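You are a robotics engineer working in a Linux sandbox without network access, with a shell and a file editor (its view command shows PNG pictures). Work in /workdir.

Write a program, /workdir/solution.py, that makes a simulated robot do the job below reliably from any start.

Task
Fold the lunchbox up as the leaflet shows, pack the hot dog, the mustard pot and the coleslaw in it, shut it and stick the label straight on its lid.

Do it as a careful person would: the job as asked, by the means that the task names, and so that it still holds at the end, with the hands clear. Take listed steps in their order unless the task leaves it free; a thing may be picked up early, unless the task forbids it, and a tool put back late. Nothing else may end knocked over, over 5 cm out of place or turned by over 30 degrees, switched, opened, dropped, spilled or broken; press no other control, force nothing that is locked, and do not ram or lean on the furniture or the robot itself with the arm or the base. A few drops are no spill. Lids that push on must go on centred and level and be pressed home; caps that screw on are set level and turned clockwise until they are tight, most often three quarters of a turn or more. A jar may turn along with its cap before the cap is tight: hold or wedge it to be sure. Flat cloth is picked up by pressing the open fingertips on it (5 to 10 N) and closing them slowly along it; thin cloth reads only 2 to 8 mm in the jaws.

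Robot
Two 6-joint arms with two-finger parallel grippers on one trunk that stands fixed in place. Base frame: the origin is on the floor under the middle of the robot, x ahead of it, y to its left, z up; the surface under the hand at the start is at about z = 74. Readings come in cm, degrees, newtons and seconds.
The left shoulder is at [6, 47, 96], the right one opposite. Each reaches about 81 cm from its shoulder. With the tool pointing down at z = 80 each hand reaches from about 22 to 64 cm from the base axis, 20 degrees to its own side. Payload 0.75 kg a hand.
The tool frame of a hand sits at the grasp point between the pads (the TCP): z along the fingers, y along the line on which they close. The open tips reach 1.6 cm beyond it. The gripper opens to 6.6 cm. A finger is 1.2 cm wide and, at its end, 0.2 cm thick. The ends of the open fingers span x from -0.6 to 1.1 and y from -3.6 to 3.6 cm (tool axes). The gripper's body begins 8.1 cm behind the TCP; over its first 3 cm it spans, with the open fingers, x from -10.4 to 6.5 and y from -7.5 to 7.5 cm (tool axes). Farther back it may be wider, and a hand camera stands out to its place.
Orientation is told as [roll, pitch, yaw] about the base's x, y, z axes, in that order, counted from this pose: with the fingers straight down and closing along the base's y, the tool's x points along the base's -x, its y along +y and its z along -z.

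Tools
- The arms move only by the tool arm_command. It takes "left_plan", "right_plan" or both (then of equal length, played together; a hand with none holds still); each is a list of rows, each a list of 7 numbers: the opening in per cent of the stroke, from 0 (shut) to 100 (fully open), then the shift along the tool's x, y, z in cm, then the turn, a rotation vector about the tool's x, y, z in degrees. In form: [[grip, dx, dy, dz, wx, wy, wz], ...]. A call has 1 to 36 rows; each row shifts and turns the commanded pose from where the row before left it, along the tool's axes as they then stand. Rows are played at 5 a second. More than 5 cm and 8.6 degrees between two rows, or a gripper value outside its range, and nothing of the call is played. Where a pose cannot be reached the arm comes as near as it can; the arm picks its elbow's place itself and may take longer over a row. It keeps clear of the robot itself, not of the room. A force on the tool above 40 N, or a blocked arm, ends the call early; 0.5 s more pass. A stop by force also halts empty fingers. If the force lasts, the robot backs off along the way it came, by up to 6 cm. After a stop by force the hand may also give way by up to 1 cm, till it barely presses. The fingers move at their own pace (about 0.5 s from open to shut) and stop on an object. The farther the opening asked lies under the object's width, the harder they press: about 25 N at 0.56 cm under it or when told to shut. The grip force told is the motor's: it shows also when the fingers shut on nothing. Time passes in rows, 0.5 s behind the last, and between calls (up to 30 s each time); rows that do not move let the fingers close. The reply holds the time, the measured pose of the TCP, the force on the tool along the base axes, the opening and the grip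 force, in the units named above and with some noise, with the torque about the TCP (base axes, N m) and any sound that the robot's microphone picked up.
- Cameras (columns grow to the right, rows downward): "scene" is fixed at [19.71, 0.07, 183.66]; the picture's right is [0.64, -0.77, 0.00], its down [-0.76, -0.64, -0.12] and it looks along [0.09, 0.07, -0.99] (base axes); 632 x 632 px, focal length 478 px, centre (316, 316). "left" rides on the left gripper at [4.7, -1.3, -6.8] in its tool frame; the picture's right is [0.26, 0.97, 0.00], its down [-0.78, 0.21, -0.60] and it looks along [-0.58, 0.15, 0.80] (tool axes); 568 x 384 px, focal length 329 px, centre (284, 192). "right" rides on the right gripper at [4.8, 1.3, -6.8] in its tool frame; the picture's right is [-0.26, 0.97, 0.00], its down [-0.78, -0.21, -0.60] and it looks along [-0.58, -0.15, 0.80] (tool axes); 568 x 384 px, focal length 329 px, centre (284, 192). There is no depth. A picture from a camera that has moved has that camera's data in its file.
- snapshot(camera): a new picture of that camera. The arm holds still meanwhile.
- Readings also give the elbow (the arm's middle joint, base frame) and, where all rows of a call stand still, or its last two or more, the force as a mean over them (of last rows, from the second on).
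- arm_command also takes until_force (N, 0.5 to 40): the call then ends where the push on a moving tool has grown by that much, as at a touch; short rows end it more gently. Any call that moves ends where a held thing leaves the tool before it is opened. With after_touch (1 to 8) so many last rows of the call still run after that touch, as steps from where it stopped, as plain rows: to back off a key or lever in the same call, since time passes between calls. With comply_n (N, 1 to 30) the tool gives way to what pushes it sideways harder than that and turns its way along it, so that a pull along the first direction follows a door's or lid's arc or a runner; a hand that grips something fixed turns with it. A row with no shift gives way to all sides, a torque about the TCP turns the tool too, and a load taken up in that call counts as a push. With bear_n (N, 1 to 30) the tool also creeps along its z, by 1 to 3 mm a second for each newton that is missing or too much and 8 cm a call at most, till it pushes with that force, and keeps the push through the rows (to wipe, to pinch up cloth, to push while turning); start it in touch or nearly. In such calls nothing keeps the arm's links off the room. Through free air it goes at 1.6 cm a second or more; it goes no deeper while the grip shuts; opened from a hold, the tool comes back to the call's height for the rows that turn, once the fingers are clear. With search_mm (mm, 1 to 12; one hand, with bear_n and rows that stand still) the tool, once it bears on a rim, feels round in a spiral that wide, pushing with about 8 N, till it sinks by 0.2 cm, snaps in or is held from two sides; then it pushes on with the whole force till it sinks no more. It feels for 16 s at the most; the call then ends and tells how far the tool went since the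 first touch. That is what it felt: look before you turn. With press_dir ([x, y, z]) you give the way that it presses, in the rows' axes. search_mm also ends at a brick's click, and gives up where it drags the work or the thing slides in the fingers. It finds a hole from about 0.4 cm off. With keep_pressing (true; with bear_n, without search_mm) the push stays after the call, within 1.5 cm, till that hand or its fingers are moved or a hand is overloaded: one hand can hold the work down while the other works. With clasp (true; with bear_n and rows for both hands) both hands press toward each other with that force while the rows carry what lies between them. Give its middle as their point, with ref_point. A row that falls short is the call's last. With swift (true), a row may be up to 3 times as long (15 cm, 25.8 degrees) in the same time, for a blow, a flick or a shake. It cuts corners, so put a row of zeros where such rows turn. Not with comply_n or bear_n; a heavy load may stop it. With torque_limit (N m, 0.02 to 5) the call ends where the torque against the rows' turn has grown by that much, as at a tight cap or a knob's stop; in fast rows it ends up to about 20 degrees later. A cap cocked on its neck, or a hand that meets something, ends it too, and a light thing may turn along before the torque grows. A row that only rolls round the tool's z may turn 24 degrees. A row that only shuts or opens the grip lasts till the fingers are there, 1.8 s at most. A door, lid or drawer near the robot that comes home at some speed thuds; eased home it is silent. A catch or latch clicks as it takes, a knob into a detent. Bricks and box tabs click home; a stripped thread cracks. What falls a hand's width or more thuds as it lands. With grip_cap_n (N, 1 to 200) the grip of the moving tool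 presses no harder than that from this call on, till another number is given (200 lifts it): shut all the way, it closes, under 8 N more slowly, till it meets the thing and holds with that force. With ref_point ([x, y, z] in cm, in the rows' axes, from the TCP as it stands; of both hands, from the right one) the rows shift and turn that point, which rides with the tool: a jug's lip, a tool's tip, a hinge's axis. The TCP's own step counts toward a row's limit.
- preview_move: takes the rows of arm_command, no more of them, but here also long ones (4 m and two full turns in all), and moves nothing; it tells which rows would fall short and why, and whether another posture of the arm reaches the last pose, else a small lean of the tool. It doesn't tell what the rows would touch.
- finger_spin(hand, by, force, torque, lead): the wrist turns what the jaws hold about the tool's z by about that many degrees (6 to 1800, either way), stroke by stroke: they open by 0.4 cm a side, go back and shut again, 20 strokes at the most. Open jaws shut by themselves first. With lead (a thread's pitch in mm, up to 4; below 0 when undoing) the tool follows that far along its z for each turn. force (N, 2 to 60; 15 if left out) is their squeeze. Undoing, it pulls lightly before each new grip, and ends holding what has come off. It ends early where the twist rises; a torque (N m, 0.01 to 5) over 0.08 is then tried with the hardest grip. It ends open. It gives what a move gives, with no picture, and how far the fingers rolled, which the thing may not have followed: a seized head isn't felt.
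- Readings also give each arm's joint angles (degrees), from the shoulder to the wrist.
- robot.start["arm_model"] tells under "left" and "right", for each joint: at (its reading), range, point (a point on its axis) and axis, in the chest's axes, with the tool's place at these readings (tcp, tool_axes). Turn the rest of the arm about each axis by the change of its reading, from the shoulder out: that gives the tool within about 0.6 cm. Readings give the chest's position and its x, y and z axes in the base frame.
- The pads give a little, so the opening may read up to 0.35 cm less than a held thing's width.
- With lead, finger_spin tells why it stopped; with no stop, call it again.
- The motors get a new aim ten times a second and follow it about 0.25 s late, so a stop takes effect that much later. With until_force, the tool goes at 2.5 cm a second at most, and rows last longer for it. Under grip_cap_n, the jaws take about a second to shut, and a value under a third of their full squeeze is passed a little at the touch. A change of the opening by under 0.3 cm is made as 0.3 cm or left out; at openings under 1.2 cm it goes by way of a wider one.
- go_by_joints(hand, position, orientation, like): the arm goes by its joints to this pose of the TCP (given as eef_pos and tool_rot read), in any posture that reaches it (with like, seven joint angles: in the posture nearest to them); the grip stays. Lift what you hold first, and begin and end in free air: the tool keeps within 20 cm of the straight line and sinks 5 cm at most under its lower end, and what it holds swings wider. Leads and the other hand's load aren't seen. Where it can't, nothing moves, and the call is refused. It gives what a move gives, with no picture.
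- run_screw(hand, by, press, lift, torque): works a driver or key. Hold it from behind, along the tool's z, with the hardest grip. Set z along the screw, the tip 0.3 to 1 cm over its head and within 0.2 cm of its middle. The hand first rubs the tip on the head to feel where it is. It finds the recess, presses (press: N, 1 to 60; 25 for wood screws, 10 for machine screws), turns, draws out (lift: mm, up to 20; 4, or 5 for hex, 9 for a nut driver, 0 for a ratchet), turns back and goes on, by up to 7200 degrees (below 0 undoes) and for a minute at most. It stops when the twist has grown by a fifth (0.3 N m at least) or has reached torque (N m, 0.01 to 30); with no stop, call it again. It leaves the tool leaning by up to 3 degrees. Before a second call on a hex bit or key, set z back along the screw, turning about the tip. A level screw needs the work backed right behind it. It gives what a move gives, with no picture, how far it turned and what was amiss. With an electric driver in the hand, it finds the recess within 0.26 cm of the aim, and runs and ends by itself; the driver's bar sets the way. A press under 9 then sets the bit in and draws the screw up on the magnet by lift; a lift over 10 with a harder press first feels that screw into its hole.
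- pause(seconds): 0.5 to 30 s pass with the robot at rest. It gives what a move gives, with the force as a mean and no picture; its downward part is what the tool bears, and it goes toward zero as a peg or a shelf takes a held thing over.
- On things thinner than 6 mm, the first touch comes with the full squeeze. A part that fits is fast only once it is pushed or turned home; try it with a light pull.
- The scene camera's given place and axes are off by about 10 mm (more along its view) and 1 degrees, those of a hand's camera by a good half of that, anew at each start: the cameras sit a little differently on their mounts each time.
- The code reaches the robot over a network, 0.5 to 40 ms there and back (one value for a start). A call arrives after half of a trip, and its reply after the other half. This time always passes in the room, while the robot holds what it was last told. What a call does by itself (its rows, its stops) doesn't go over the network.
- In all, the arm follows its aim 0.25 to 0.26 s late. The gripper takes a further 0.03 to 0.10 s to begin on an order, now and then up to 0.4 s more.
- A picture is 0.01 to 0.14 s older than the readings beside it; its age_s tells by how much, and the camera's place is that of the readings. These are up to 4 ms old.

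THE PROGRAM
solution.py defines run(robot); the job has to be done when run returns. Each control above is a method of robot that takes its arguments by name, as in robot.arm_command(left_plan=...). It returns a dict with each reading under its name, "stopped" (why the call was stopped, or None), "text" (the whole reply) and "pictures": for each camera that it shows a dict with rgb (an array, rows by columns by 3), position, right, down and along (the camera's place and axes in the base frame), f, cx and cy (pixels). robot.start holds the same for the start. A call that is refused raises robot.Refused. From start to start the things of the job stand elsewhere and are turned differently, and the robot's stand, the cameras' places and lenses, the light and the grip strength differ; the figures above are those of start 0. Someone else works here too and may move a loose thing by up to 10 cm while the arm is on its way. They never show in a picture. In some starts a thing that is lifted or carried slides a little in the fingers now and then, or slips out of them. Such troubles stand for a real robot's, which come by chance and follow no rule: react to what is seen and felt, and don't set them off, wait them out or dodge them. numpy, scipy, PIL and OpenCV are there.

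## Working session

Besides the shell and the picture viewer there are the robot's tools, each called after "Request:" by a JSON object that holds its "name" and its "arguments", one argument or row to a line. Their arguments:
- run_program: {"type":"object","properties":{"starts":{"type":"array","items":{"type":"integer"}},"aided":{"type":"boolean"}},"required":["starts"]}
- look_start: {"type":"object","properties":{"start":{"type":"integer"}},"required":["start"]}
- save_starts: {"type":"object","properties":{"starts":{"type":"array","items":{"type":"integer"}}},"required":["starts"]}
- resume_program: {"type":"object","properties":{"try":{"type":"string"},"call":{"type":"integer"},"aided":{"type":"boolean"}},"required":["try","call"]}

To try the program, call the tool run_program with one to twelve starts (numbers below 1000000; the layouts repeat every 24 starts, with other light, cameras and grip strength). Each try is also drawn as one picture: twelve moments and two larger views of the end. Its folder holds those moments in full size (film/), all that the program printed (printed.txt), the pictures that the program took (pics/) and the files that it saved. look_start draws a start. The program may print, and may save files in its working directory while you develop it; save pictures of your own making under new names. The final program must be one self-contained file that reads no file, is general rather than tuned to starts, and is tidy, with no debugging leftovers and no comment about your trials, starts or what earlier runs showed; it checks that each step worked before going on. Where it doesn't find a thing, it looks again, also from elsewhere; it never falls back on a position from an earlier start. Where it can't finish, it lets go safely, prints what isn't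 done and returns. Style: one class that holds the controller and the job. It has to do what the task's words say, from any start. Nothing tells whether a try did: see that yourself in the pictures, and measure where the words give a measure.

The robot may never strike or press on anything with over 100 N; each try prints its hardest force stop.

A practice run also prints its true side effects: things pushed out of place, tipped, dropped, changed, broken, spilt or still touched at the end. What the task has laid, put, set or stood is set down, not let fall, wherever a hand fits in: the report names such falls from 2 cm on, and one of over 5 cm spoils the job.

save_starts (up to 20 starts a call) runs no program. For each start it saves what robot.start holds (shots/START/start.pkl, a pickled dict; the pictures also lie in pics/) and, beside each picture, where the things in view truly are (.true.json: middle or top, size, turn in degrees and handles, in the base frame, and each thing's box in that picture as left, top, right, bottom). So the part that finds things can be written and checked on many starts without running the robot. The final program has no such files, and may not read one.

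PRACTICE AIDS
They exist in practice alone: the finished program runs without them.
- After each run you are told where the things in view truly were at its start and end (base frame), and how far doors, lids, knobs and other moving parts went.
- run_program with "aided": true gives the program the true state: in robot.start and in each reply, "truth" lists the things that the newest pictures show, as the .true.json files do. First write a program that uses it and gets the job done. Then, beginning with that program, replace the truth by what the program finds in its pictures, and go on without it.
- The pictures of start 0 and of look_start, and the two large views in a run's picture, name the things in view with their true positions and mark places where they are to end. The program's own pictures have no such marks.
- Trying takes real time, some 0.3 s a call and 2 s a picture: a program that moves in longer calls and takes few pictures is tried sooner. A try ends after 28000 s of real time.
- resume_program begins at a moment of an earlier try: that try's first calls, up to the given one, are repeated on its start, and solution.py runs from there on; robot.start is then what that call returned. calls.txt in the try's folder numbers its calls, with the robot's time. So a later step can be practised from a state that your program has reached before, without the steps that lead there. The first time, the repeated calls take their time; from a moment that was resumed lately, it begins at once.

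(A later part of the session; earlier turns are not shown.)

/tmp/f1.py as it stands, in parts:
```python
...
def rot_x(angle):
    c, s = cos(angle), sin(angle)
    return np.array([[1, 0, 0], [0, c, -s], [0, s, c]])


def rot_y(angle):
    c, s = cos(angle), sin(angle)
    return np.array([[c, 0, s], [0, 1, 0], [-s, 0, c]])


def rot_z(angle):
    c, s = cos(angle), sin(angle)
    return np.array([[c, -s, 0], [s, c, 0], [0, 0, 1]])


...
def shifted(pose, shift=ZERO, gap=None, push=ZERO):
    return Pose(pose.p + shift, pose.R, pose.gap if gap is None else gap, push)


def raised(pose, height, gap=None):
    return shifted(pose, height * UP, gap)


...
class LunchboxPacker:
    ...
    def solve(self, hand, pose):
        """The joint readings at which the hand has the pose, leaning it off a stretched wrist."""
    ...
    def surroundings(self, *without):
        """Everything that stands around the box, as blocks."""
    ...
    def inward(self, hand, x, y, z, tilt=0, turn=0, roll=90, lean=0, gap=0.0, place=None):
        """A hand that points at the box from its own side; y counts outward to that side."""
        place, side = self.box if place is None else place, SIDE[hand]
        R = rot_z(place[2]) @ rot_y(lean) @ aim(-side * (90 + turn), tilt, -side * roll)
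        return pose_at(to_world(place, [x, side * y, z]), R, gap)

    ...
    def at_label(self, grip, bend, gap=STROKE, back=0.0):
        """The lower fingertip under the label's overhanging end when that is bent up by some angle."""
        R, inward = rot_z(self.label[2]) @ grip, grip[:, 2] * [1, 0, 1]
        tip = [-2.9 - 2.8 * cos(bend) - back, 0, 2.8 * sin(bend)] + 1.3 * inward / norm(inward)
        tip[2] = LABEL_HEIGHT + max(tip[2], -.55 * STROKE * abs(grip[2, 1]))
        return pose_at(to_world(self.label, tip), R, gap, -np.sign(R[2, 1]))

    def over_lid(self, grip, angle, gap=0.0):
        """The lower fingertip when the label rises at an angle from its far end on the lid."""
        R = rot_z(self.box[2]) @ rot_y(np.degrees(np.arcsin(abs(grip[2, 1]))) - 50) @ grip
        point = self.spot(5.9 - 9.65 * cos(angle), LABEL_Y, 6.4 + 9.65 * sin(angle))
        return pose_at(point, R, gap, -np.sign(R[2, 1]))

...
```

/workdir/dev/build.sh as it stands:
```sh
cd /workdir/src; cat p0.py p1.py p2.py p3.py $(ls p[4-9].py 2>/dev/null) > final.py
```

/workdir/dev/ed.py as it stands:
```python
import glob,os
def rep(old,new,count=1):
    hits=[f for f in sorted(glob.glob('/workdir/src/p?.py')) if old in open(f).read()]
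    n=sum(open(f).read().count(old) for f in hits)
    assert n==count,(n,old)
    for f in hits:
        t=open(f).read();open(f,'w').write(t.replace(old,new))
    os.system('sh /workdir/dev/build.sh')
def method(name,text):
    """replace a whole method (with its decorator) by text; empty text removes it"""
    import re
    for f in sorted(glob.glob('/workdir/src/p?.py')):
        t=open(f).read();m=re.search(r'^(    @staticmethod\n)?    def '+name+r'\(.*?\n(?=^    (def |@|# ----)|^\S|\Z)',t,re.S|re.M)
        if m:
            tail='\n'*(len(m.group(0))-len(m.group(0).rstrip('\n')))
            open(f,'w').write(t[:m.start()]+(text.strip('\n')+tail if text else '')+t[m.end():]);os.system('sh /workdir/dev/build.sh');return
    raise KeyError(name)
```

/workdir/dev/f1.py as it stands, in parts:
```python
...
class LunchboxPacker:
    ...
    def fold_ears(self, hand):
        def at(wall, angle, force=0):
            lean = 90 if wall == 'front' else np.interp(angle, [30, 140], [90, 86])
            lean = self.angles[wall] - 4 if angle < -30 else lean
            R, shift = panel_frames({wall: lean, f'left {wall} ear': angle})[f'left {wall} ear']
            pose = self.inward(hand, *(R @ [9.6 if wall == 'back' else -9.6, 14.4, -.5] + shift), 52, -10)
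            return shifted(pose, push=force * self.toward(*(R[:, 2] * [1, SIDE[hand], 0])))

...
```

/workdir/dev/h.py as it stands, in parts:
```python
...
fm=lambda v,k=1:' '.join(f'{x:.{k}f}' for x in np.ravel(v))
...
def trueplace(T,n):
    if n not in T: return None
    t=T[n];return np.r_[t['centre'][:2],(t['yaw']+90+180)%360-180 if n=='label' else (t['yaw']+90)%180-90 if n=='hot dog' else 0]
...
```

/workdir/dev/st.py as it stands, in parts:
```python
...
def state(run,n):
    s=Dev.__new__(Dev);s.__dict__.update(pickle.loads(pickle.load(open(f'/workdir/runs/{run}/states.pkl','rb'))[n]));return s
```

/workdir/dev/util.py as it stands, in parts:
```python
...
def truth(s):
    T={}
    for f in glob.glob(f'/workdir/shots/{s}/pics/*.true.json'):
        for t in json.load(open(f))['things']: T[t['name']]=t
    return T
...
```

```bash
cd /workdir/dev; cat h.py; cat mk.sh; cat sweep.py; cat sum.sh; cat L.sh; cat st.py
```

```text
"""dev harness around the final program"""
import sys,os,time,traceback,copy
sys.path[:0]=['/workdir/dev']
from util import pickle,json,glob,grid,Image
import importlib.util
_sp=importlib.util.spec_from_file_location('final',os.environ.get('FINAL','/workdir/src/final.py'));final=importlib.util.module_from_spec(_sp);sys.modules['final']=final;_sp.loader.exec_module(final)
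from final import *
TN={'front':'front wall','back':'back wall','lid':'lid','flap':'tuck flap'};SH={'front':'F','back':'B','lid':'Lid','flap':'T','floor':'fl'}
for h in HANDS:
    for a,b,c in(('front ear','front ear','FE'),('back ear','back ear','BE'),('outer','outer wall','O'),('top','wall top','T'),('inner','inner wall','I'),('wing','lid wing','W')):
        TN[f'{h} {a}']=f'{h} {b}';SH[f'{h} {a}']=h[0]+c
fm=lambda v,k=1:' '.join(f'{x:.{k}f}' for x in np.ravel(v))
def truebox(T):
    M={'lunchbox':0,'lunchbox back wall':6.4,'lunchbox front wall':-6.4,'lunchbox left outer wall':10.32j,'lunchbox right outer wall':-10.32j}
    N=[n for n in M if n in T]
    if len(N)<2: return np.r_[T['lunchbox']['centre'][:2],T['lunchbox']['yaw']+90] if 'lunchbox' in T else None
    a=np.array([M[n] for n in N]);b=np.array([complex(*T[n].get('pivot',T[n]['centre'])[:2]) for n in N])
    r=np.sum((b-b.mean())*np.conj(a-a.mean()));r/=abs(r);c=b.mean()-r*a.mean();return np.array([c.real,c.imag,np.degrees(np.angle(r))])
def trueang(T):
    A={k:T['lunchbox '+v]['now'] for k,v in TN.items() if 'lunchbox '+v in T};b=truebox(T)
    for w in('back','front'):
        for h in HANDS:
            e=T.get(f'lunchbox {h} {w} ear')
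            if e and w not in A and b is not None: A[w]=np.degrees(np.arctan2(abs(e['axis'][2]),SIDE[h]*(np.array(e['axis'])@rot_z(b[2]))[0]))
    return A
def trueplace(T,n):
    if n not in T: return None
    t=T[n];return np.r_[t['centre'][:2],(t['yaw']+90+180)%360-180 if n=='label' else (t['yaw']+90)%180-90 if n=='hot dog' else 0]
def overlay(s,v,small=False):
    im=v.rgb.copy();P,l,w=s.box_probes(v,s.box_model(s.angles))
    for u in project(v.camera,to_world(s.box,P[(l<8)&(w>.05)])):
        if abs(u).max()<2000: cv2.circle(im,tuple(np.rint(u).astype(int).tolist()),1 if v.name!='scene' else 0,(0,255,0),-1)
    return show(s,v,im)
def show(s,v,im):
    if v.name=='scene':
        u=project(v.camera,s.spot(3,0,4));im=cv2.resize(cv2.getRectSubPix(im,(284,192),tuple(map(float,u))),(568,384))
    else: im=im[::-1,::-1]
    return np.ascontiguousarray(im)
def packview(v): return dict(name=v.name,png=cv2.imencode('.png',v.rgb)[1],open=cv2.imencode('.png',v.open.astype(np.uint8))[1],camera=v.camera,T=v.T,n=v.n,joints=getattr(v,'joints',None),told=getattr(v,'told',None),hands=v.hands)
def loadview(d):
    v=SimpleNamespace(**{**d,'rgb':cv2.imdecode(d['png'],-1),'open':cv2.imdecode(d['open'],-1).astype(np.float32)});LunchboxPacker.develop(v);return v
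class Stop(BaseException): pass
class Dev(LunchboxPacker):
    use=()      # which finders are replaced by the truth
    until=None  # stop before this step
    def setup(s,resume=None):
        s.D=SimpleNamespace(n=0,views={},fits=[],states={},what='',t0=time.time(),count=0);s.shift=np.zeros(3)
        if resume:
            st=pickle.load(open(f'/workdir/runs/{resume[0]}/states.pkl','rb'))
            s.__dict__.update(pickle.loads(st[resume[1]]));s.D.n=resume[1];s.D.states={k:v for k,v in st.items() if k<resume[1]}
    def keep(s):
        s.D.states[s.D.n]=pickle.dumps({k:({a:b for a,b in v.items() if a!='pictures'} if k=='reading' else v) for k,v in s.__dict__.items() if k not in('robot','D')})
    def call(s,name,**kw):
        r=super().call(name,**kw);s.D.n+=1
        if name=='arm_command':
            o=f'  [{s.D.n}] {r["clock"]} '+'>'.join(f'{f.name}:{f.lineno}' for f in traceback.extract_stack() if f.filename.endswith('final.py') and f.name not in('work','attempt','move','play','go'))
            for h in HANDS:
                if h+'_plan' in kw and s.box is not None:
                    P=s.measured(h);o+=f' {h[0].upper()}({fm(to_local(s.box,P.p))}) e({fm((P.p-s.goal[h].p)@rot_z(s.box[2])*10,0)}) F({fm(r[h+"_force"],0)}) g{P.gap:.2f}'
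            print(o)
        if name!='snapshot':
            for l in r['text'].split('\n'):
                if l and not l.startswith(('left_','right_','clock','chest')) and 'allow a turn' not in l and 'stops so far' not in l: print('   !!',l[:200])
        return r
    def look(s,name):
        v=super().look(name);v.T={t['name']:t for t in s.reading.get('truth',[])};v.n=s.D.n;v.hands={h:s.measured(h) for h in HANDS};s.D.views[v.n]=packview(v);return v
    @staticmethod
    def merged(views):
        T={}
        for v in views: T.update(v.T)
        return T
    def calibrate(s):
        super().calibrate();T=s.merged(SimpleNamespace(T=v['T']) for v in s.D.views.values())
        if T: s.shift=s.box-truebox(T);print('* calibrated',fm(s.box),'err',fm(s.shift,2),'scene',s.scene_camera is not None)
    def fit_box(s,views,hinges,*a,**k):
        rec=dict(kind='box',what=s.D.what,views=[v.n for v in views],box=np.array(s.box),angles=dict(s.angles),hinges=dict(hinges),a=a,k=k,shift=s.shift,done=set(s.done));s.D.fits.append(rec)
        q=super().fit_box(views,hinges,*a,**k);T=s.merged(views);tb=truebox(T) if T else None
        if tb is None: print(f'* fit[{s.D.n}] q{q:.2f} ({fm(s.box)})',' '.join(f'{SH[n]}={s.angles[n]:.0f}' for n in hinges));return q
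        A=trueang(T)
        print(f'* fit[{s.D.n}] q{q:.2f} true({fm(tb+s.shift)}) err({fm(s.box-tb-s.shift)})',' '.join(f'{SH[n]}{"=" if n in hinges else "~"}{A[n]:.0f}'+(f'({s.angles[n]-A[n]:+.0f})' if abs(s.angles[n]-A[n])>3.5 else '') for n in A if n in hinges or abs(s.angles[n]-A[n])>6))
        if 'box' in s.use: s.box=tb+s.shift;s.angles={**s.angles,**A};return .5
        return q
    def found(s,kind,name,views,place,a,k):
        s.D.fits.append(dict(kind=kind,what=s.D.what,views=[v.n for v in views],box=np.array(s.box),angles=dict(s.angles),a=a,k=k,shift=s.shift))
        t=trueplace(s.merged(views),name)
        if t is not None: t=t+s.shift*[1,1,0]
        print(f'* {name}[{s.D.n}]',None if place is None else f'({fm(place)})','' if t is None else f'true({fm(t)})' if place is None else f'err({fm(np.r_[(place-t)[:2],(place-t+90)[2]%180-90])})');return t
    def find_food(s,views,*a,**k):
        p=super().find_food(views,*a,**k);t=s.found('food',a[0],views,p,a,k)
        if 'food' in s.use: return t if t is not None and abs(t-a[1])[:2].max()<a[2]+1 else None
        return p
    def find_label(s,views,*a,**k):
        p=super().find_label(views,*a,**k);t=s.found('label','label',views,p,a,k);return t if 'label' in s.use else p
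    def attempt(s,what,step):
        s.keep();s.D.what=what;print(f'## [{s.D.n}] {s.reading["clock"]:.0f}s {what}')
        if s.until and s.until(what): raise Stop
        return super().attempt(what,step)
    watch=();cams=('scene',);every=1
    def move(s,ways,speed=12.0,dwell=0,**kw):
        st=[f for f in traceback.extract_stack() if f.name in s.watch]
        if not st: return super().move(ways,speed,dwell,**kw)
        n=max(map(len,ways.values()))
        for k in range(0,n,s.every):
            super().move({h:w[min(k,len(w)-1):k+s.every] for h,w in ways.items()},speed,dwell*(k+s.every>=n),**kw);s.see(f'{st[-1].lineno}.{k}')
    def see(s,tag,cams=None):
        V=[s.look(c) for c in cams or s.cams];T=s.merged(V);A=trueang(T);old=getattr(s.D,'told',{});ch={k:v for k,v in A.items() if abs(v-old.get(k,s.angles[k]))>2.5};s.D.told={**old,**ch};b=truebox(T)
        print(f'% {tag}','' if b is None else fm(b+s.shift-s.box),' '.join(f'{SH[k]}={v:.0f}' for k,v in ch.items()))
        for v in V[:getattr(s,'shown',1)]:
            im=show(s,v,v.rgb);cv2.putText(im,tag,(4,24),0,.9,(0,200,0),2);s.D.shots=getattr(s.D,'shots',[])+[im]
        return T
    def finish(s):
        if hasattr(s.D,'shots'):
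            n=len(s.D.shots);M=grid(s.D.shots,int(np.ceil(n**.5)));k=min(.8,(.8e6/M.shape[0]/M.shape[1])**.5);Image.fromarray(M).save('see.png');Image.fromarray(cv2.resize(M,None,fx=k,fy=k,interpolation=cv2.INTER_AREA)).save('/workdir/v/see.png')
        s.keep();pickle.dump(s.D.states,open('states.pkl','wb'));pickle.dump((s.D.views,s.D.fits),open('views.pkl','wb'))
def lab(cls,robot,resume=None,fn=None):
    sys.stdout=open('out.txt','w',buffering=1)
    s=cls(robot);s.setup(resume)
    try: fn(s) if fn else s.work()
    except Stop: pass
    except Exception as e: print('## CRASH',[f'{os.path.basename(f.filename)}:{f.lineno}' for f in traceback.extract_tb(e.__traceback__)][1:],repr(e)[:300])
    s.finish();print(f'## end [{s.D.n}] {s.reading["clock"]:.0f}s real {time.time()-s.D.t0:.0f}s');sys.stdout.close();sys.stdout=sys.__stdout__
    return s
def peek(robot,name='a'):
    from util import save
    P={c:robot.snapshot(camera=c) for c in('scene','left','right')};T={t['name']:t for r in P.values() for t in r.get('truth',[])}
    p=P['scene']['pictures']['scene'];from util import proj
    u=proj({k:np.array(v) for k,v in p.items()},[38,6,80]);ims=[cv2.resize(cv2.getRectSubPix(p['rgb'],(284,192),tuple(map(float,u))),(568,384))]+[P[c]['pictures'][c]['rgb'][::-1,::-1] for c in HANDS]
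    save(name,cv2.resize(grid(ims,3),None,fx=.8,fy=.8,interpolation=cv2.INTER_AREA));print(fm(truebox(T)),T.get('lunchbox',{}).get('tilt'),{SH[k]:round(v) for k,v in trueang(T).items()})
# mk.sh RUN CALL 'class body lines'
cat > /workdir/solution.py <<EOT
import sys; sys.path.insert(0,'/workdir/dev')
from h import *
class X(Dev):
    use=()
    def until(s,what): return s.tries[what]>=2+3*(what=='take stock')
$3
def run(robot): lab(X,robot,$( [ -n "$1" ] && echo "('$1',$2)" || echo None ))
EOT
import sys; sys.path.insert(0,'/workdir/dev')
from h import *
class X(Dev):
    use=()
    def until(s,what): return s.tries[what]>=2+3*(what=='take stock')
def run(robot): lab(X,robot)
# summary of the newest run group: sum.sh NNN [pattern]
cd /workdir/runs; for d in $1_*; do echo "=== $d"; grep -E "${2:-^##|!!|While|Not done}" $d/out.txt | sed -E 's/\(the readings are from after the stop\)//; s/; the commanded pose.*//; s/^## //; s/ the / /g; s/^ +//' | cut -c1-170 | tr '\n' ';'; echo; done
L () 
{ 
    awk -v a=$2 -v b=$3 '{if(match($0,/\[[0-9]+\]/)){n=substr($0,RSTART+1,RLENGTH-2)+0} if(n>=a&&n<=b)print}' $1/out.txt | sed -E 's/ [a-z_]+:[0-9]+>/ /; s/>travel:[0-9]+/>tr/; s/^ +//' | cut -c1-170;
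    echo
}
from h import *
def state(run,n):
    s=Dev.__new__(Dev);s.__dict__.update(pickle.loads(pickle.load(open(f'/workdir/runs/{run}/states.pkl','rb'))[n]));return s
```

```bash
cd /workdir; cat src/p2.py
```

```text
    # ---- Pictures

    def look(self, name):
        """Take a picture, with its camera placed, the hands masked and the colours balanced on the table."""
        picture = self.call('snapshot', camera=name)['pictures'][name]
        axes = Rotation.from_matrix(np.stack([picture[key] for key in ('right', 'down', 'along')], 1)).as_matrix()
        view = SimpleNamespace(name=name, rgb=np.asarray(picture['rgb']), camera=SimpleNamespace(
            position=np.array(picture['position'], float), R=axes, focal=picture['f'],
            centre=np.array([picture['cx'], picture['cy']]) - .5))
        if name in HANDS:
            view.joints, view.told = self.joints(name), view.camera
            view.camera = self.hand_camera(view, self.offset[name], self.mount[name])
        elif self.scene_camera:
            view.camera = self.scene_camera
        view.open = np.ones(view.rgb.shape[:2], np.float32)
        for hand in HANDS:
            for part in np.split(hand_points(hand, self.measured(hand)), HAND_SHAPE[hand][2])[:2 if hand == name else None]:
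                part = part[(part - view.camera.position) @ view.camera.R[:, 2] > 1]
                if len(part) > 2:
                    cv2.fillConvexPoly(view.open, cv2.convexHull(project(view.camera, part).astype(np.int32)), 0)
        self.develop(view)
        return view

    @staticmethod
    def hand_camera(view, offset, mount):
        """Where a hand's camera truly was, given the errors of the joints and of its mount."""
        told_tcp, told_axes = forward(view.name, view.joints)
        tcp, axes = forward(view.name, view.joints + offset)
        return SimpleNamespace(position=tcp + axes @ ((view.told.position - told_tcp) @ told_axes + mount[:3]),
                               R=axes @ rot_vector(mount[3:6]) @ told_axes.T @ view.told.R,
                               focal=view.told.focal * (1 + mount[6] / 100), centre=view.told.centre)

    @staticmethod
    def develop(view):
        """Add balanced colours, and a map that is 1 on card, -1 on the table and 0 on anything dark."""
        camera, colours = view.camera, blur(view.rgb.astype(np.float32), .7)
        pixels = np.dstack(np.meshgrid(np.arange(colours.shape[1]), np.arange(colours.shape[0])))
        rays = np.dstack([(pixels - camera.centre) / camera.focal, np.ones(colours.shape[:2])]) @ camera.R.T
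        ground = camera.position + rays * (TABLE - camera.position[2]) / np.minimum(rays[..., 2:], -1e-3)
        view.bench = (ground[..., 0] > 8) & (ground[..., 0] < 64) & (abs(ground[..., 1] - 3) < 50)
        table = colours[view.bench][::7] if view.bench.mean() > .03 else colours.reshape(-1, 3)[::7]
        white = np.median(table[table.sum(1) >= .93 * np.percentile(table.sum(1), 97)], axis=0)
        view.colours = colours / np.maximum(white, 60).astype(np.float32)
        view.light = view.colours.mean(2) + .015
        view.warm = (view.colours[..., 0] - view.colours[..., 2]) / (3 * view.light)
        card = ramp(view.warm - .05 * ramp(view.light, .5, .3), .05, .08)
        view.card = (card - (1 - card) * ramp(view.light, .45, .6)) * view.open

    def viewpoint(self, hand, target, R, height):
        """The open hand with these axes, at this height, looking at the target as nearly as it can."""
        gaze, camera = R @ GAZE[hand], R @ (CAMERA[hand] - TIP)
        point = target - gaze * (target[2] - TABLE - height - camera[2]) / gaze[2] - camera
        point[0] = np.clip(point[0], 24, 54)
        for share in np.linspace(0, 1, 21):
            pose = pose_at(point + ([34, 24 * SIDE[hand], point[2]] - point) * share, R, STROKE)
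            if self.room(hand, pose, []) > 0 and self.solve(hand, pose)[2] > 40:
                break
        return pose

    def lookout(self, hand, target, azimuth, tilt, height):
        """The handiest pose from which the camera looks at the target in the given direction."""
        blocks = self.surroundings() + self.card_blocks()
        neighbour = cKDTree(hand_points(OTHER[hand], self.goal[OTHER[hand]]))
        straighten = Rotation.align_vectors([UP, [0, 1, 0]], [GAZE[hand], [0, 1, 0]], [100, 1])[0].as_matrix()

        def merit(pose):
            room = self.room(hand, pose, blocks)
            if room < -50:
                return -1e6
            room = min(room, neighbour.query(hand_points(hand, pose))[0].min() - 2)
            miss = norm(np.cross(target - pose.p, pose.R @ GAZE[hand]))
            effort = abs(self.solve(hand, pose) - self.wanted[hand]).max() + .3 * abs(self.solve(hand, pose)[5])
            return 100 * min(room, 3) - 15 * miss - effort

        return max((self.viewpoint(hand, target, aim(azimuth, tilt, spin) @ straighten, height + extra)
                    for spin in (0, -45, 45, -90, 90, -135, 135) for extra in (0, 7)),
                   key=lambda pose: merit(pose) - 6 * pose.p[2])

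    @staticmethod
    def rate(view, layers, probes, places):
        """For each place of a thing, the weighted sum of the picture's layers at the thing's probes."""
        points, layer, weights = probes
        camera, height, width = view.camera, *layers.shape[1:]
        scores = np.zeros(len(places))
        for yaw in np.unique(places[:, 2]):
            chosen = places[:, 2] == yaw
            origins = (np.c_[places[chosen, :2], np.full(chosen.sum(), TABLE)] - camera.position) @ camera.R
            x, y, z = (origins.T[:, :, None].astype(np.float32)
                       + (points @ rot_z(yaw).T @ camera.R).T[:, None].astype(np.float32))
            zoom = np.float32(camera.focal) / np.maximum(z, .01)
            columns = np.rint(x * zoom + np.float32(camera.centre[0])).astype(np.int32)
            rows = np.rint(y * zoom + np.float32(camera.centre[1])).astype(np.int32)
            inside = (columns >= 0) & (columns < width) & (rows >= 0) & (rows < height)
            scores[chosen] = (layers.take(((layer * height + rows) * width + columns) * inside) * inside) @ weights
        return scores

    def best_place(self, clues, place, reach, step, turn=0, turn_step=1):
        """Search a grid of places. A clue is a view with its layers and probes."""
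        shifts, turns = (size * np.arange(-round(span / size), round(span / size) + 1)
                         for span, size in ((reach, step), (turn, turn_step)))
        places = lattice(shifts, shifts, turns) + place
        scores = sum(self.rate(*clue, places) for clue in clues) - 1e-6 * norm(places - place)
        return places[scores.argmax()], scores.max()

    @staticmethod
    def scale(view, point):
        """Pixels per cm at the point."""
        return view.camera.focal / max(norm(point - view.camera.position), 15)

    # ---- Calibration on the flat blank

    def spot_blank(self, view, guess, reach, turn):
        """The place of the flat blank as it appears in one picture, and how much of it shows (cm2)."""
        points = np.vstack([marks.face for marks in MARKS.values()] + [(OUTLINE + 1.2 * OUTWARD)[::3]])
        weights = np.concatenate([np.full(len(marks.face), marks.area) for marks in MARKS.values()])
        weights = np.r_[weights, np.full(len(points) - len(weights), -3.0)]
        layers = blur(view.card * view.bench, .5 * self.scale(view, to_world(guess, ZERO)))[None]
        place, _ = self.best_place([(view, layers, (points[::2], 0, weights[::2]))], guess, reach, 2, turn, 6)
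        return self.best_place([(view, layers, (points, 0, weights))], place, 2, .5, 6, 1.5)

    @staticmethod
    def outline_seen(place, camera):
        """The blank's outline as a camera sees it: the lower edge on the near side, else the upper."""
        points, outward = to_world(place, OUTLINE), OUTWARD @ rot_z(place[2]).T
        points[:, 2] += .3 * (((camera.position - points) * outward).sum(1) < 0)
        return points, outward

    def outline_matches(self, view, camera, place, reach):
        """Find the step from card to table within some pixels of each point of the outline."""
        points, outward = self.outline_seen(place, camera)
        pixels = project(camera, points)
        normals = (project(camera, points + .1 * np.cross(UP, outward)) - pixels)[:, ::-1] * [1, -1]
        side = np.sign((normals * (project(camera, points + .1 * outward) - pixels)).sum(1))
        normals *= (side / (norm(normals) + 1e-9))[:, None]
        steps = np.arange(-reach - 5, reach + 5.1, .5)
        warm, light = (sample(image, pixels[:, None] + normals[:, None] * steps[:, None])
                       for image in (view.warm, view.light))
        drop = (warm[:, :-8] - warm[:, 8:])[:, 6:-6]
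        clean = ((minimum_filter1d(light, 21, axis=1)[:, 10:-10] > .24) & (light[:, :-20] > .38)
                 & (light[:, 20:] > .85 * light[:, :-20]))
        score = (drop + (warm[:, :-4] - warm[:, 4:])[:, 8:-8]) * clean
        index, peak = np.arange(len(points)), np.clip(score.argmax(1), 1, score.shape[1] - 2)
        good = (drop[index, peak] > .045) & clean[index, peak - 1] & clean[index, peak + 1]
        before, top, after = (score[index, peak + k] for k in (-1, 0, 1))
        found = steps[10 + peak] + .5 * np.clip(.5 * (before - after) / np.minimum(before - 2 * top + after, -1e-6),
                                                -1, 1)
        return index[good], (pixels + normals * found[:, None])[good], normals[good]

    def trace_blank(self, view, reach):
        """Match the outline in a view. The view keeps the matches and the camera that fits them."""
        def camera(change):
            turn = rot_vector(change[3:])
            return SimpleNamespace(position=middle + turn @ (view.camera.position - middle) + change[:3],
                                   R=turn @ view.camera.R, focal=view.camera.focal, centre=view.camera.centre)

        def misfit(change):
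            return np.r_[((project(camera(change), points) - pixels) * normals).sum(1), .18 * noise * change]

        view.place, _ = self.spot_blank(view, self.box, reach, 6)
        middle, change = to_world(view.place, ZERO), np.zeros(6)
        scale = self.scale(view, middle)
        for span, noise in ((round(1.8 * scale), .4 * scale), (round(scale), .2 * scale), (5, 1), (3, .5)):
            index, pixels, normals = self.outline_matches(view, camera(change), view.place, span)
            if len(index) < 30:
                return False
            points = self.outline_seen(view.place, view.camera)[0][index]
            fit = least_squares(misfit, change, loss='cauchy', f_scale=noise)
            change = fit.x
        good = abs(fit.fun[:-6]) < 1
        view.matches, view.fitted = (index[good], pixels[good], normals[good]), camera(change)
        return good.sum() >= 50 and good.mean() > .65

    def fit_arms(self, views):
        """Find the errors of joints and camera mounts, and the blank's place, that agree with all views."""
        spread = np.tile([.7, .5, .6, 2.5, 1.5, 2.5, .5, .5, .5, .5, .5, .3, .4], 2)
        outlines = [to_local(self.box, self.outline_seen(self.box, view.camera)[0][view.matches[0]]) for view in views]

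        def misfit(values):
            parts = [values[:26] / spread]
            for view, outline in zip(views, outlines):
                own = values[13 * HANDS.index(view.name):]
                pixels = project(self.hand_camera(view, own[:6], own[6:13]), to_world(self.box + values[26:], outline))
                parts.append(.4 * ((pixels - view.matches[1]) * view.matches[2]).sum(1))
            return np.concatenate(parts)

        fit = least_squares(misfit, np.zeros(29))
        if np.std(fit.fun[26:]) > 1:
            raise RuntimeError('the pictures of the blank do not agree')
        self.box = self.box + fit.x[26:]
        for hand, own in zip(HANDS, fit.x[:26].reshape(2, 13)):
            self.offset[hand], self.mount[hand] = own[:6], own[6:]

    def calibrate(self):
        """Use the flat blank as a target to learn where the hands and the cameras truly are."""
        for hand in HANDS:
            self.anchor(hand, self.parked(hand))
        self.box, shown = self.spot_blank(self.look('scene'), np.array([32.0, 8, 0]), 30, 60)
        if shown < 500:
            for hand in HANDS:
                self.travel({hand: self.lookout(hand, np.array([38, 8, TABLE]), -70 * SIDE[hand], 30, 28)})
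                self.box, shown = max((self.box, shown), self.spot_blank(self.look(hand), np.array([32.0, 8, 0]), 30, 60),
                                      key=lambda found: found[1])
        views = []
        for hand in ('right', 'left'):
            side = SIDE[hand]
            for azimuth, tilt, roll, height in ((60, 5, 0, 24), (50, 30, -85, 17), (100, 15, -25, 13),
                                                (75, -8, 20, 13), (100, 30, 95, 17), (45, 15, 60, 22)):
                self.travel({hand: self.viewpoint(hand, self.spot(9, 3 * side), aim(-side * azimuth, tilt, -side * roll),
                                                  height)})
                view = self.look(hand)
                if self.trace_blank(view, 8):
                    views.append(view)
            self.travel({hand: self.parked(hand)})
            if sum(view.name == hand for view in views) < 4:
                raise RuntimeError(f'the {hand} camera did not find the blank')
        self.fit_arms(views)
        view = self.look('scene')
        if self.trace_blank(view, 8):
            view.fitted.position = to_world(self.box, to_local(view.place, view.fitted.position))
            view.fitted.R = rot_z(self.box[2] - view.place[2]) @ view.fitted.R
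            self.scene_camera = view.fitted
        self.done.add('calibrated')

    # ---- Seeing the box

    @staticmethod
    def edge_maps(view):
        """Edges on and around card in eight directions, and where the picture is not hidden by the robot."""
        known = 1 - grow(cv2.morphologyEx(1 - abs(view.card), cv2.MORPH_OPEN, np.ones((5, 5), np.uint8)), 3)
        near = known * grow(ramp(view.card, 0, 1), 3)
        slopes = [np.gradient(blur(image, .7)) for image in (np.log(view.light + .06), 2.5 * view.warm)]
        across = [np.sqrt(sum((dx * np.float32(cos(22.5 * k)) + dy * np.float32(sin(22.5 * k))) ** 2
                              for dy, dx in slopes)) for k in range(8)]
        strength = [np.maximum(across[(k + 4) % 8] - 1.5 * across[k] - .006, 0) for k in range(8)]
        return [edge / (edge + .03) * near for edge in strength], known

    def box_layers(self, view, width):
        """The edge maps, widened to so many cm and negative where there is no edge, and the card map."""
        if not hasattr(view, 'edges'):
            view.edges, view.known = self.edge_maps(view)
        scale = self.scale(view, self.spot(0, 0, 4))
        pixels = width * scale
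        return np.array([blur(grow(edge, .5 * pixels), .7 * pixels) - .25 * view.known for edge in view.edges]
                        + [blur(np.minimum(view.card, view.bench), max(pixels, .5 * scale))])

    @staticmethod
    def box_model(angles):
        """Points on the folded box with their weighted edge directions, then with their face normals."""
        frames = panel_frames(angles)
        rims, alongs, faces, normals = [], [], [], []
        for name, (R, shift) in frames.items():
            marks = MARKS[name]
            rims.append(marks.rim @ R.T + shift)
            alongs.append(marks.along @ R.T * np.where(marks.crease, .8 * ramp(abs(angles[name]), 5, 45), 1)[:, None])
            faces.append(marks.face @ R.T + shift)
            normals.append(np.tile(R[:, 2] * marks.area, (len(marks.face), 1)))
        return frames, np.vstack(rims + faces), np.vstack(alongs), np.vstack(normals)

    def box_probes(self, view, model):
        """Those points of the model that the camera can see, each with its layer and weight."""
        frames, points, alongs, normals = model
        eye = to_local(self.box, view.camera.position)
        seen = np.ones(len(points), bool)
        for name, (R, shift) in frames.items():
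            local, lens = (points - shift) @ R, (eye - shift) @ R
            behind = np.flatnonzero((local[:, 2] * lens[2] < 0) & (abs(local[:, 2]) > .2))
            hits = local[behind, :2] + (lens - local[behind])[:, :2] * local[behind, 2:] / (local[behind, 2:] - lens[2])
            seen[behind[(hits @ MARKS[name].normals.T < MARKS[name].bounds + .1).all(1)]] = False
        rays = (points - eye) / norm(points - eye)[:, None]
        rim = points[:len(alongs)]
        run = project(view.camera, to_world(self.box, rim + .1 * alongs)) - project(view.camera, to_world(self.box, rim))
        layer = np.r_[np.rint(np.arctan2(run[:, 1], run[:, 0]) * 8 / np.pi).astype(int) % 8, np.full(len(normals), 8)]
        size = norm(eye - 4 * UP) / np.maximum(norm(points - eye), 10)
        weights = np.r_[norm(np.cross(alongs, rays[:len(rim)])) * size[:len(rim)],
                        .25 * abs((normals * rays[len(rim):]).sum(1)) * size[len(rim):] ** 2]
        return points[seen], layer[seen], weights[seen] * (.5 if view.name == 'scene' else 1)

    def fit_box(self, views, hinges, reach=4, turn=20):
        """Fit the box's place, and the angles of the hinges within their ranges, to the views."""
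        def clues(angles):
            model = self.box_model(angles)
            return [(view, stack, self.box_probes(view, model)) for view, stack in zip(views, layers)]

        def merit(angles):
            return (sum(self.rate(*clue, self.box[None])[0] for clue in clues(angles))
                    - .01 * sum(abs(angles[name] - expected[name]) for name in hinges))

        expected = dict(self.angles)
        for width, angle_step, angle_reach in ((1.0, 8, 200), (.45, 4, 200), (.2, 2, 6)):
            layers = [self.box_layers(view, width) for view in views]
            self.box, _ = self.best_place(clues(self.angles), self.box, reach, width, turn, 4 * width)
            for name, (low, high) in hinges.items():
                changes = [change for change in angle_step * np.arange(-25, 26)
                           if abs(change) <= angle_reach and low <= self.angles[name] + change <= high]
                options = [self.angles] + [{**self.angles, name: self.angles[name] + change} for change in changes]
                for child, (low, high) in hinges.items():
                    if PANELS[child].parent == name and PANELS[child].axis == PANELS[name].axis:
                        options += [{**self.angles, name: self.angles[name] + change, child: self.angles[child] - change}
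                                    for change in changes if low <= self.angles[child] - change <= high]
                self.angles = max(options, key=merit)
            reach, turn = 1.5 * width, 6 * width
        final = clues(self.angles)
        self.box, _ = self.best_place(final, self.box, .24, .08, 1.2, .3)
        scores = np.zeros(2)
        for view, stack, (points, layer, weights) in final:
            weights = weights * (layer < 8)
            scores += (self.rate(view, stack, (points, layer, weights), self.box[None])[0],
                       self.rate(view, view.known[None], (points, 0, weights), self.box[None])[0])
        return scores[0] / (scores[1] + 10)
```

```bash
cd /workdir/dev; python3 - <<'EOF'
from ed import *
rep("""            pose = self.inward(hand, *(R @ [9.6 if wall == 'back' else -9.6, 14.4, -.5] + shift), 52, -10)
""","""            x, tilt, turn = (9.6, 58, -20) if wall == 'back' else (-9.6, 52, -10)
            pose = self.inward(hand, *(R @ [x, 14.4, -.5] + shift), tilt, turn)
""")
EOF
cat dry.sh; sh dry.sh 0 9 15 18 20 2>&1 | tail -40 | cut -c1-260; cd ../runs; . ../dev/L.sh; L 112_start12 438 470
```

```text
cd /workdir/dev; export OMP_NUM_THREADS=1 OPENBLAS_NUM_THREADS=1; python3 dry2.py "$@" | sed 's/## end//; s/ real [0-9]*s//' | awk '/^[0-9]+  \[/{printf "%s;",$0;next}{print}'
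0 While trying to press the label on: the left arm cannot reach that far | Not done: press the label on |  [343] 840s
9 While trying to press the label on: the left arm cannot reach that far | Not done: press the label on |  [343] 843s
15 While trying to press the label on: the left arm cannot reach that far | Not done: press the label on |  [343] 840s
18 While trying to press the label on: the left arm cannot reach that far | Not done: press the label on |  [343] 837s
20 While trying to press the label on: the left arm cannot reach that far | Not done: press the label on |  [336] 832s
fold_back>set_back_crease:1297/l/body/table x5 0:-0.0 9:-0.0 15:-0.0 18:-0.0 20:-0.0
fold_back>set_back_crease:1300/l/body/table x5 0:0.9 9:0.9 15:0.9 18:0.9 20:0.9
fold_front:1331/l/roll x5 20:6.3 9:6.4 15:6.9 0:7.1 18:7.2
fold_front:1331/L-R x5 0:1.2 9:1.2 15:1.2 18:1.2 20:1.2
fold_front:1333/L-R x5 0:1.3 9:1.3 15:1.3 18:1.3 20:1.3
fold_ears>hold_box>release_box:1377/L-R x4 0:1.2 9:1.2 15:1.2 20:1.2
calibrate>travel:596/l/roll x1 9:2.2
fold_back:1260/r/body/feeder x2 9:-0.2 15:0.7
fold_back:1265/r/body/feeder x2 9:-0.2 15:0.7
fold_front:1333/l/roll x3 20:7.3 9:7.4 15:7.9
fold_side>roll_side>travel:596/l/body/hot dog x1 20:1.0
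fold_side>roll_side:1471/l/body/hot dog x1 20:1.0
fold_side>roll_side>travel:596/r/body/feeder x1 20:1.0
* fit[438] q0.43 true(37.8 5.9 -1.3) err(0.1 0.0 0.2) Lid=88(+6) T=92(-11)
## [438] 816s lay the label on the lid
[439] 819.0 take_label:1707>seek_label:1013>tr R(-8.2 -38.9 29.3) e(1 -1 3) F(10 5 2) g6.57
* label[440] (45.6 -36.0 35.9) err(0.5 0.0 -0.1)
[441] 821.2 take_label:1708>tr R(7.0 -43.2 21.5) e(-1 -1 5) F(-14 -1 -2) g6.57
* label[442] (45.8 -35.8 35.6) err(0.7 0.2 -0.4)
[443] 823.9 take_label:1715>tr R(5.3 -44.0 12.8) e(-1 -0 1) F(11 -3 -5) g6.57
[444] 825.2 take_label:1716 R(5.3 -44.0 8.7) e(-1 -1 0) F(2 -0 5) g6.57
[445] 831.1 take_label:1717 R(6.0 -43.6 9.1) e(4 2 4) F(6 -0 8) g0.00
[446] 834.8 take_label:1719 R(10.2 -40.6 19.5) e(0 -2 1) F(-1 0 -6) g0.00
[447] 835.6 survey:931>tr L(-5.7 12.5 25.9) e(-2 0 -1) F(9 -9 1) g6.60
* fit[449] q0.38 true(37.8 5.9 -1.3) err(0.0 -0.0 0.2) Lid~88(+6) T~92(-11)
[450] 838.5 travel:596 L(-0.0 22.2 14.3) e(-0 2 -0) F(-0 -1 5) g3.51
[451] 846.3 lay_label:1738 R(8.4 -39.6 10.9) e(4 -4 4) F(-10 -5 6) g0.00
[452] 854.0 lay_label:1738 R(13.5 -29.6 13.1) e(2 2 3) F(-5 -4 3) g0.00
[453] 861.9 lay_label:1738 R(5.8 -7.5 18.4) e(0 1 1) F(-6 -8 1) g0.00
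[454] 864.6 lay_label:1738 R(0.2 -2.1 16.2) e(1 -1 2) F(2 1 3) g0.00
[455] 866.3 lay_label:1740 R(0.1 -2.1 14.2) e(0 -1 1) F(2 2 3) g0.00
[456] 869.4 lay_label:1741 R(-3.5 -2.1 8.1) e(0 -1 -0) F(1 1 6) g0.00
[457] 871.7 pin:1039>tr L(4.0 -2.1 8.0) e(2 -1 2) F(-14 15 -0) g3.51
[458] 872.8 pin:1040 L(4.0 -2.2 6.8) e(2 -2 5) F(10 -9 18) g3.51
[459] 874.1 lay_label:1743 R(-2.7 -2.2 8.8) e(2 -2 -1) F(-1 -1 -8) g1.95
[460] 876.6 lay_label:1744 R(-5.7 -2.2 10.0) e(2 -2 -2) F(5 12 -8) g1.95
[461] 877.8 lay_label:1746 L(3.6 -2.0 12.3) e(-2 0 -0) F(1 -1 -6) g3.51 R(-5.9 -2.0 16.1) e(0 0 0) F(-1 -2 -7) g1.95
## [461] 878s press the label on
[462] 881.7 label_on_lid:1727>survey:931>tr L(-5.4 12.7 25.9) e(2 -0 -1) F(9 -6 1) g6.57 R(-5.7 -12.5 26.0) e(1 -2 -0) F(4 11 -2) g6.60
* fit[465] q0.43 true(37.5 5.7 0.5) err(-0.0 0.1 0.2) T~89(-8)
* label[465] (37.3 4.3 7.1) err(0.1 0.0 -1.9)
[466] 888.4 travel:596 L(4.9 -1.5 9.3) e(1 0 0) F(-2 4 2) g3.51 R(-8.0 -49.7 24.0) e(1 1 0) F(10 1 2) g6.60
[467] 896.1 press_label:1752 L(0.7 -1.5 6.4) e(-1 0 1) F(6 -6 15) g3.45
[468] 903.8 press_label:1752 L(-3.2 -1.6 7.0) e(-0 -0 0) F(2 -2 -7) g3.51
[469] 907.5 press_label:1752 L(-5.5 -1.5 7.0) e(-3 -0 0) F(1 1 -6) g3.51
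[470] 908.7 press_label:1754 L(-5.4 -1.9 12.1) e(-2 -4 1) F(0 -0 -6) g3.51
```

```bash
cd /workdir/dev; sed -n 1,60p dry2.py | cut -c1-220; ls ../shots | tr '\n' ' '
```

```text
"""kinematic dry run: python3 dry2.py START..."""
from h import *
from util import start,truth,boxpose
class Fake:
    class Refused(Exception): pass
    def __init__(s,n): s.start=start(n);s.T=truth(n);s.job=None;s.t=0
    def rep(s):
        j=s.job;r=dict(s.start);r['text']='';r['clock']=round(s.t,1)
        for h in HANDS:
            a=j.wanted[h];r[h+'_eef_pos']=forward(h,a)[0];r[h+'_joint angles']=np.insert(a*JOINT_SIGN[h],2,0);r[h+'_finger_gap']=max(j.goal[h].gap,j.width if h=='left' and (j.carried or 'settle_hot_dog' in [f.name for f 
        return r
    def arm_command(s,**kw):
        for h in HANDS:
            for row in kw.get(h+'_plan',[]): assert np.linalg.norm(row[1:4])<=5 and np.linalg.norm(row[4:])<=8.6,(h,row)
        s.t+=.5+.2*len(kw.get('left_plan') or kw['right_plan']);return s.rep()
    def go_by_joints(s,**kw): s.t+=2;return s.rep()
    def pause(s,seconds): s.t+=seconds;return s.rep()
PARTS=['f','f','rail','motor','d405','neck','cam']
class Dry(Dev):
    width=0
    def look(s,name): return SimpleNamespace(name=name,T={},n=0)
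    def spot_blank(s,*a): return boxpose(s.robot.T),900
    def trace_blank(s,v,*a): return v.name!='scene'
    def fit_arms(s,v): pass
    def calibrate(s): LunchboxPacker.calibrate(s)
    def fit_box(s,views,hinges,*a,**k):
        if list(hinges)==['left wing']: s.angles['left wing']=25
        return .5
    def find_food(s,views,name,*a,**k): return s.food.get(name,trueplace(s.robot.T,name))
    def find_label(s,*a,**k): return trueplace(s.robot.T,'label')
    def pick(s,name,*a): s.width=FOOD[name][1]-.4;return super().pick(name,*a)
    def look_inside(s,name): s.survey('left');return np.array([0,.6,0])
    def roll_side(s,h): super().roll_side(h);s.clicks=2
    def play(s,tracks,**kw):
        n=max(map(len,tracks.values()));T=s.robot.T
        B={**FURNITURE,**{k:food_block(k,s.food.get(k,trueplace(T,k))) for k in FOOD if k not in s.done}};L=trueplace(T,'label')
        B['feeder']=block_at((*to_world(L,[2.66,0,0])[:2],L[2]),(11.8,12,LABEL_HEIGHT));B['label']=block_at(L,(11.4,7.6,.1),LABEL_HEIGHT)
        st=[f.name for f in traceback.extract_stack() if f.filename.endswith('final.py') and f.name not in('work','attempt','move','play','go')];where='>'.join(st[-3:])+':%d'%[f.lineno for f in traceback.extract_stack() 
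        def note(k,d,lim):
            if d<lim: s.worst[(where,*k)]=min(round(d,1),s.worst.get((where,*k),9))
        for i in list(range(0,n,2))+[n-1]:
            P={h:tracks[h][min(i,len(tracks[h])-1)] if h in tracks else s.goal[h] for h in HANDS};H={h:hand_points(h,P[h]) for h in HANDS}
            for h in tracks:
                j=s.solve(h,P[h]);note((h[0],'elbow'),j[2],30);note((h[0],'roll'),172-max(abs(j[3]),abs(j[5])),8)
                cut=HAND_SHAPE[h][2][1];pts=arm_chain(h,j)[2];arm=np.linspace(pts[2],pts[3],12)
                for b,K in B.items():
                    if not(b in FOOD and (s.carried or norm(K.centre[:2]-P[h].p[:2])<2.5)) and b!='table' and 'label' not in where and 'push_hot' not in where: note((h[0],'f',b),block_distance(K,H[h][:cut]),.8)
                    note((h[0],'body',b),block_distance(K,H[h][cut:]),1);note((h[0],'arm',b),block_distance(K,arm)-3.5,1)
                if st[-1]=='travel': note((h[0],'card'),s.clearance(H[h],card),.5) if 2<i<n-2 else 0
            note(('L-R',),cKDTree(H['left']).query(H['right'],distance_upper_bound=3)[0].min(),1.5)
        super().play(tracks,**kw)
def one(n):
    os.makedirs(f'/tmp/dry/{n}',exist_ok=True);os.chdir(f'/tmp/dry/{n}');f=Fake(n)
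    def fn(s): f.job=s;s.worst={};s.work()
    s=lab(Dry,f,None,fn);o=open('out.txt').read().split('\n')
    return n,list(dict.fromkeys(l for l in o if l.startswith(('While','Not','## CRASH','## end')))),s.worst
if __name__=='__main__':
    from multiprocessing import Pool
    N=[int(a) for a in sys.argv[1:]] or range(24);W={}
    for n,l,w in Pool(2).imap(one,N):
0 1 10 11 12 13 14 15 16 17 18 19 2 20 21 22 23 3 4 5 6 7 8 9 
```

```bash
cd /workdir/dev; cat > lo.py <<'EOF'
from st import *
from util import start,truth
s=state('112_start12',438)
def axes(tilt, swing, roll): return rot_y(-tilt) @ rot_x(swing) @ aim(0, 0, roll)
def before(tilt, swing, roll): return s.at_label(axes(tilt, swing, roll), 0, back=1 + 1.3 * sin(tilt))
for n in range(24):
    s.label=trueplace(truth(n),'label');peel=rot_z(s.label[2]) @ [5.6, 0, 10.7]
    res=[]
    for option in itertools.product(range(15, 41, 5), (-12, 0, 12, 24, 36), (-90, 90)):
        poses = [shifted(before(*option), share * peel) for share in (0, .4, .8, 1.4)]
        poses += [raised(s.over_lid(axes(*option), 52), 5), s.over_lid(axes(*option), 10)]
        room = min(s.room('right', pose, s.surroundings('label', 'feeder')) for pose in poses)
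        if room < -50: continue
        joints = np.array([s.solve('right', pose) for pose in poses])
        ease = min(joints[:, 4].min(), 20) + .5 * min(joints[:, 2].min(), 36) - .03 * np.ptp(joints, axis=0).max()
        strain = max(s.strain('right', pose) for pose in poses)
        res.append((25 * min(room, 1.2) + 2 * ease - 20 * strain + option[0] - .2 * abs(option[1]),option,room,joints))
    m,o,room,j=max(res,key=lambda r:r[0])
    print(n,fm(s.label,0),o,f'{m:.0f} room {room:.1f}','|',fm(j[0,2:],0),'|',fm(j[2,2:],0),'|',fm(j[4,2:],0),'|',fm(j[5,2:],0))
EOF
python3 lo.py
```

```text
0 29 -30 29 (15, 0, -90) 114 room 1.5 | 152 -4 22 -69 | 136 1 45 -76 | 61 -47 70 3 | 69 -52 64 19
1 42 -34 11 (40, -12, -90) 135 room 2.0 | 147 -91 30 33 | 134 -54 33 -13 | 36 -46 90 -6 | 48 -47 82 10
2 35 -29 -36 (40, 0, -90) 142 room 1.9 | 126 -44 58 46 | 123 -41 65 28 | 61 -47 70 3 | 69 -52 64 19
3 34 -27 7 (40, 0, -90) 139 room 1.5 | 151 -84 32 46 | 140 -51 34 -0 | 61 -47 70 3 | 69 -52 64 19
4 43 -35 0 (40, 0, -90) 138 room 1.9 | 146 -102 22 45 | 133 -45 23 -19 | 61 -47 70 3 | 69 -52 64 19
5 31 -34 -21 (35, -12, -90) 132 room 1.2 | 140 -41 55 35 | 133 -37 65 13 | 36 -46 90 -6 | 48 -47 82 10
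6 34 -33 -8 (40, 0, -90) 140 room 1.5 | 153 -73 38 49 | 143 -50 42 8 | 61 -47 70 3 | 69 -52 64 19
7 46 -32 24 (40, -12, -90) 126 room 2.0 | 142 -114 19 37 | 128 -47 21 -34 | 36 -46 90 -6 | 48 -47 82 10
8 33 -29 -32 (40, 0, -90) 142 room 1.8 | 130 -46 56 47 | 126 -42 63 28 | 61 -47 70 3 | 69 -52 64 19
9 29 -25 -4 (20, 0, -90) 120 room 1.1 | 139 -29 35 5 | 128 -18 49 -17 | 61 -47 70 3 | 69 -52 64 19
10 42 -34 6 (40, -12, -90) 136 room 2.0 | 144 -83 33 31 | 131 -54 36 -9 | 36 -46 90 -6 | 48 -47 82 10
11 39 -30 -26 (40, 0, -90) 142 room 1.9 | 131 -55 48 41 | 124 -46 54 17 | 61 -47 70 3 | 69 -52 64 19
12 45 -36 36 (40, 36, 90) 119 room 2.3 | 119 65 65 -13 | 109 61 71 5 | 101 -88 19 -137 | 106 -122 29 -97
13 34 -29 24 (35, -12, -90) 130 room 1.4 | 154 -80 29 25 | 140 -44 36 -22 | 36 -46 90 -6 | 48 -47 82 10
14 44 -26 5 (40, 0, -90) 140 room 1.9 | 136 -84 26 34 | 124 -46 30 -12 | 61 -47 70 3 | 69 -52 64 19
15 28 -27 -13 (15, 0, -90) 102 room 0.6 | 139 -20 38 5 | 129 -12 54 -14 | 61 -47 70 3 | 69 -52 64 19
16 36 -30 -33 (40, 0, -90) 142 room 1.9 | 130 -49 54 45 | 126 -43 61 25 | 61 -47 70 3 | 69 -52 64 19
17 44 -36 36 (40, 36, 90) 119 room 2.3 | 122 65 64 -15 | 113 62 70 3 | 101 -88 19 -137 | 106 -122 29 -97
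18 24 -29 -1 (40, 0, -90) 56 room -2.2 | 154 -57 48 54 | 147 -46 55 21 | 61 -47 70 3 | 69 -52 64 19
19 43 -36 29 (40, 36, 90) 118 room 2.3 | 130 73 59 -18 | 120 66 64 4 | 101 -88 19 -137 | 106 -122 29 -97
20 37 -28 24 (40, -12, -90) 134 room 2.0 | 151 -94 30 36 | 138 -55 32 -13 | 36 -46 90 -6 | 48 -47 82 10
21 35 -35 16 (40, -12, -90) 134 room 1.4 | 160 -96 32 42 | 147 -54 33 -12 | 36 -46 90 -6 | 48 -47 82 10
22 33 -30 -22 (40, 0, -90) 141 room 1.4 | 140 -55 49 48 | 134 -46 56 22 | 61 -47 70 3 | 69 -52 64 19
23 39 -29 19 (40, -12, -90) 135 room 2.0 | 148 -89 31 34 | 135 -54 34 -11 | 36 -46 90 -6 | 48 -47 82 10
```

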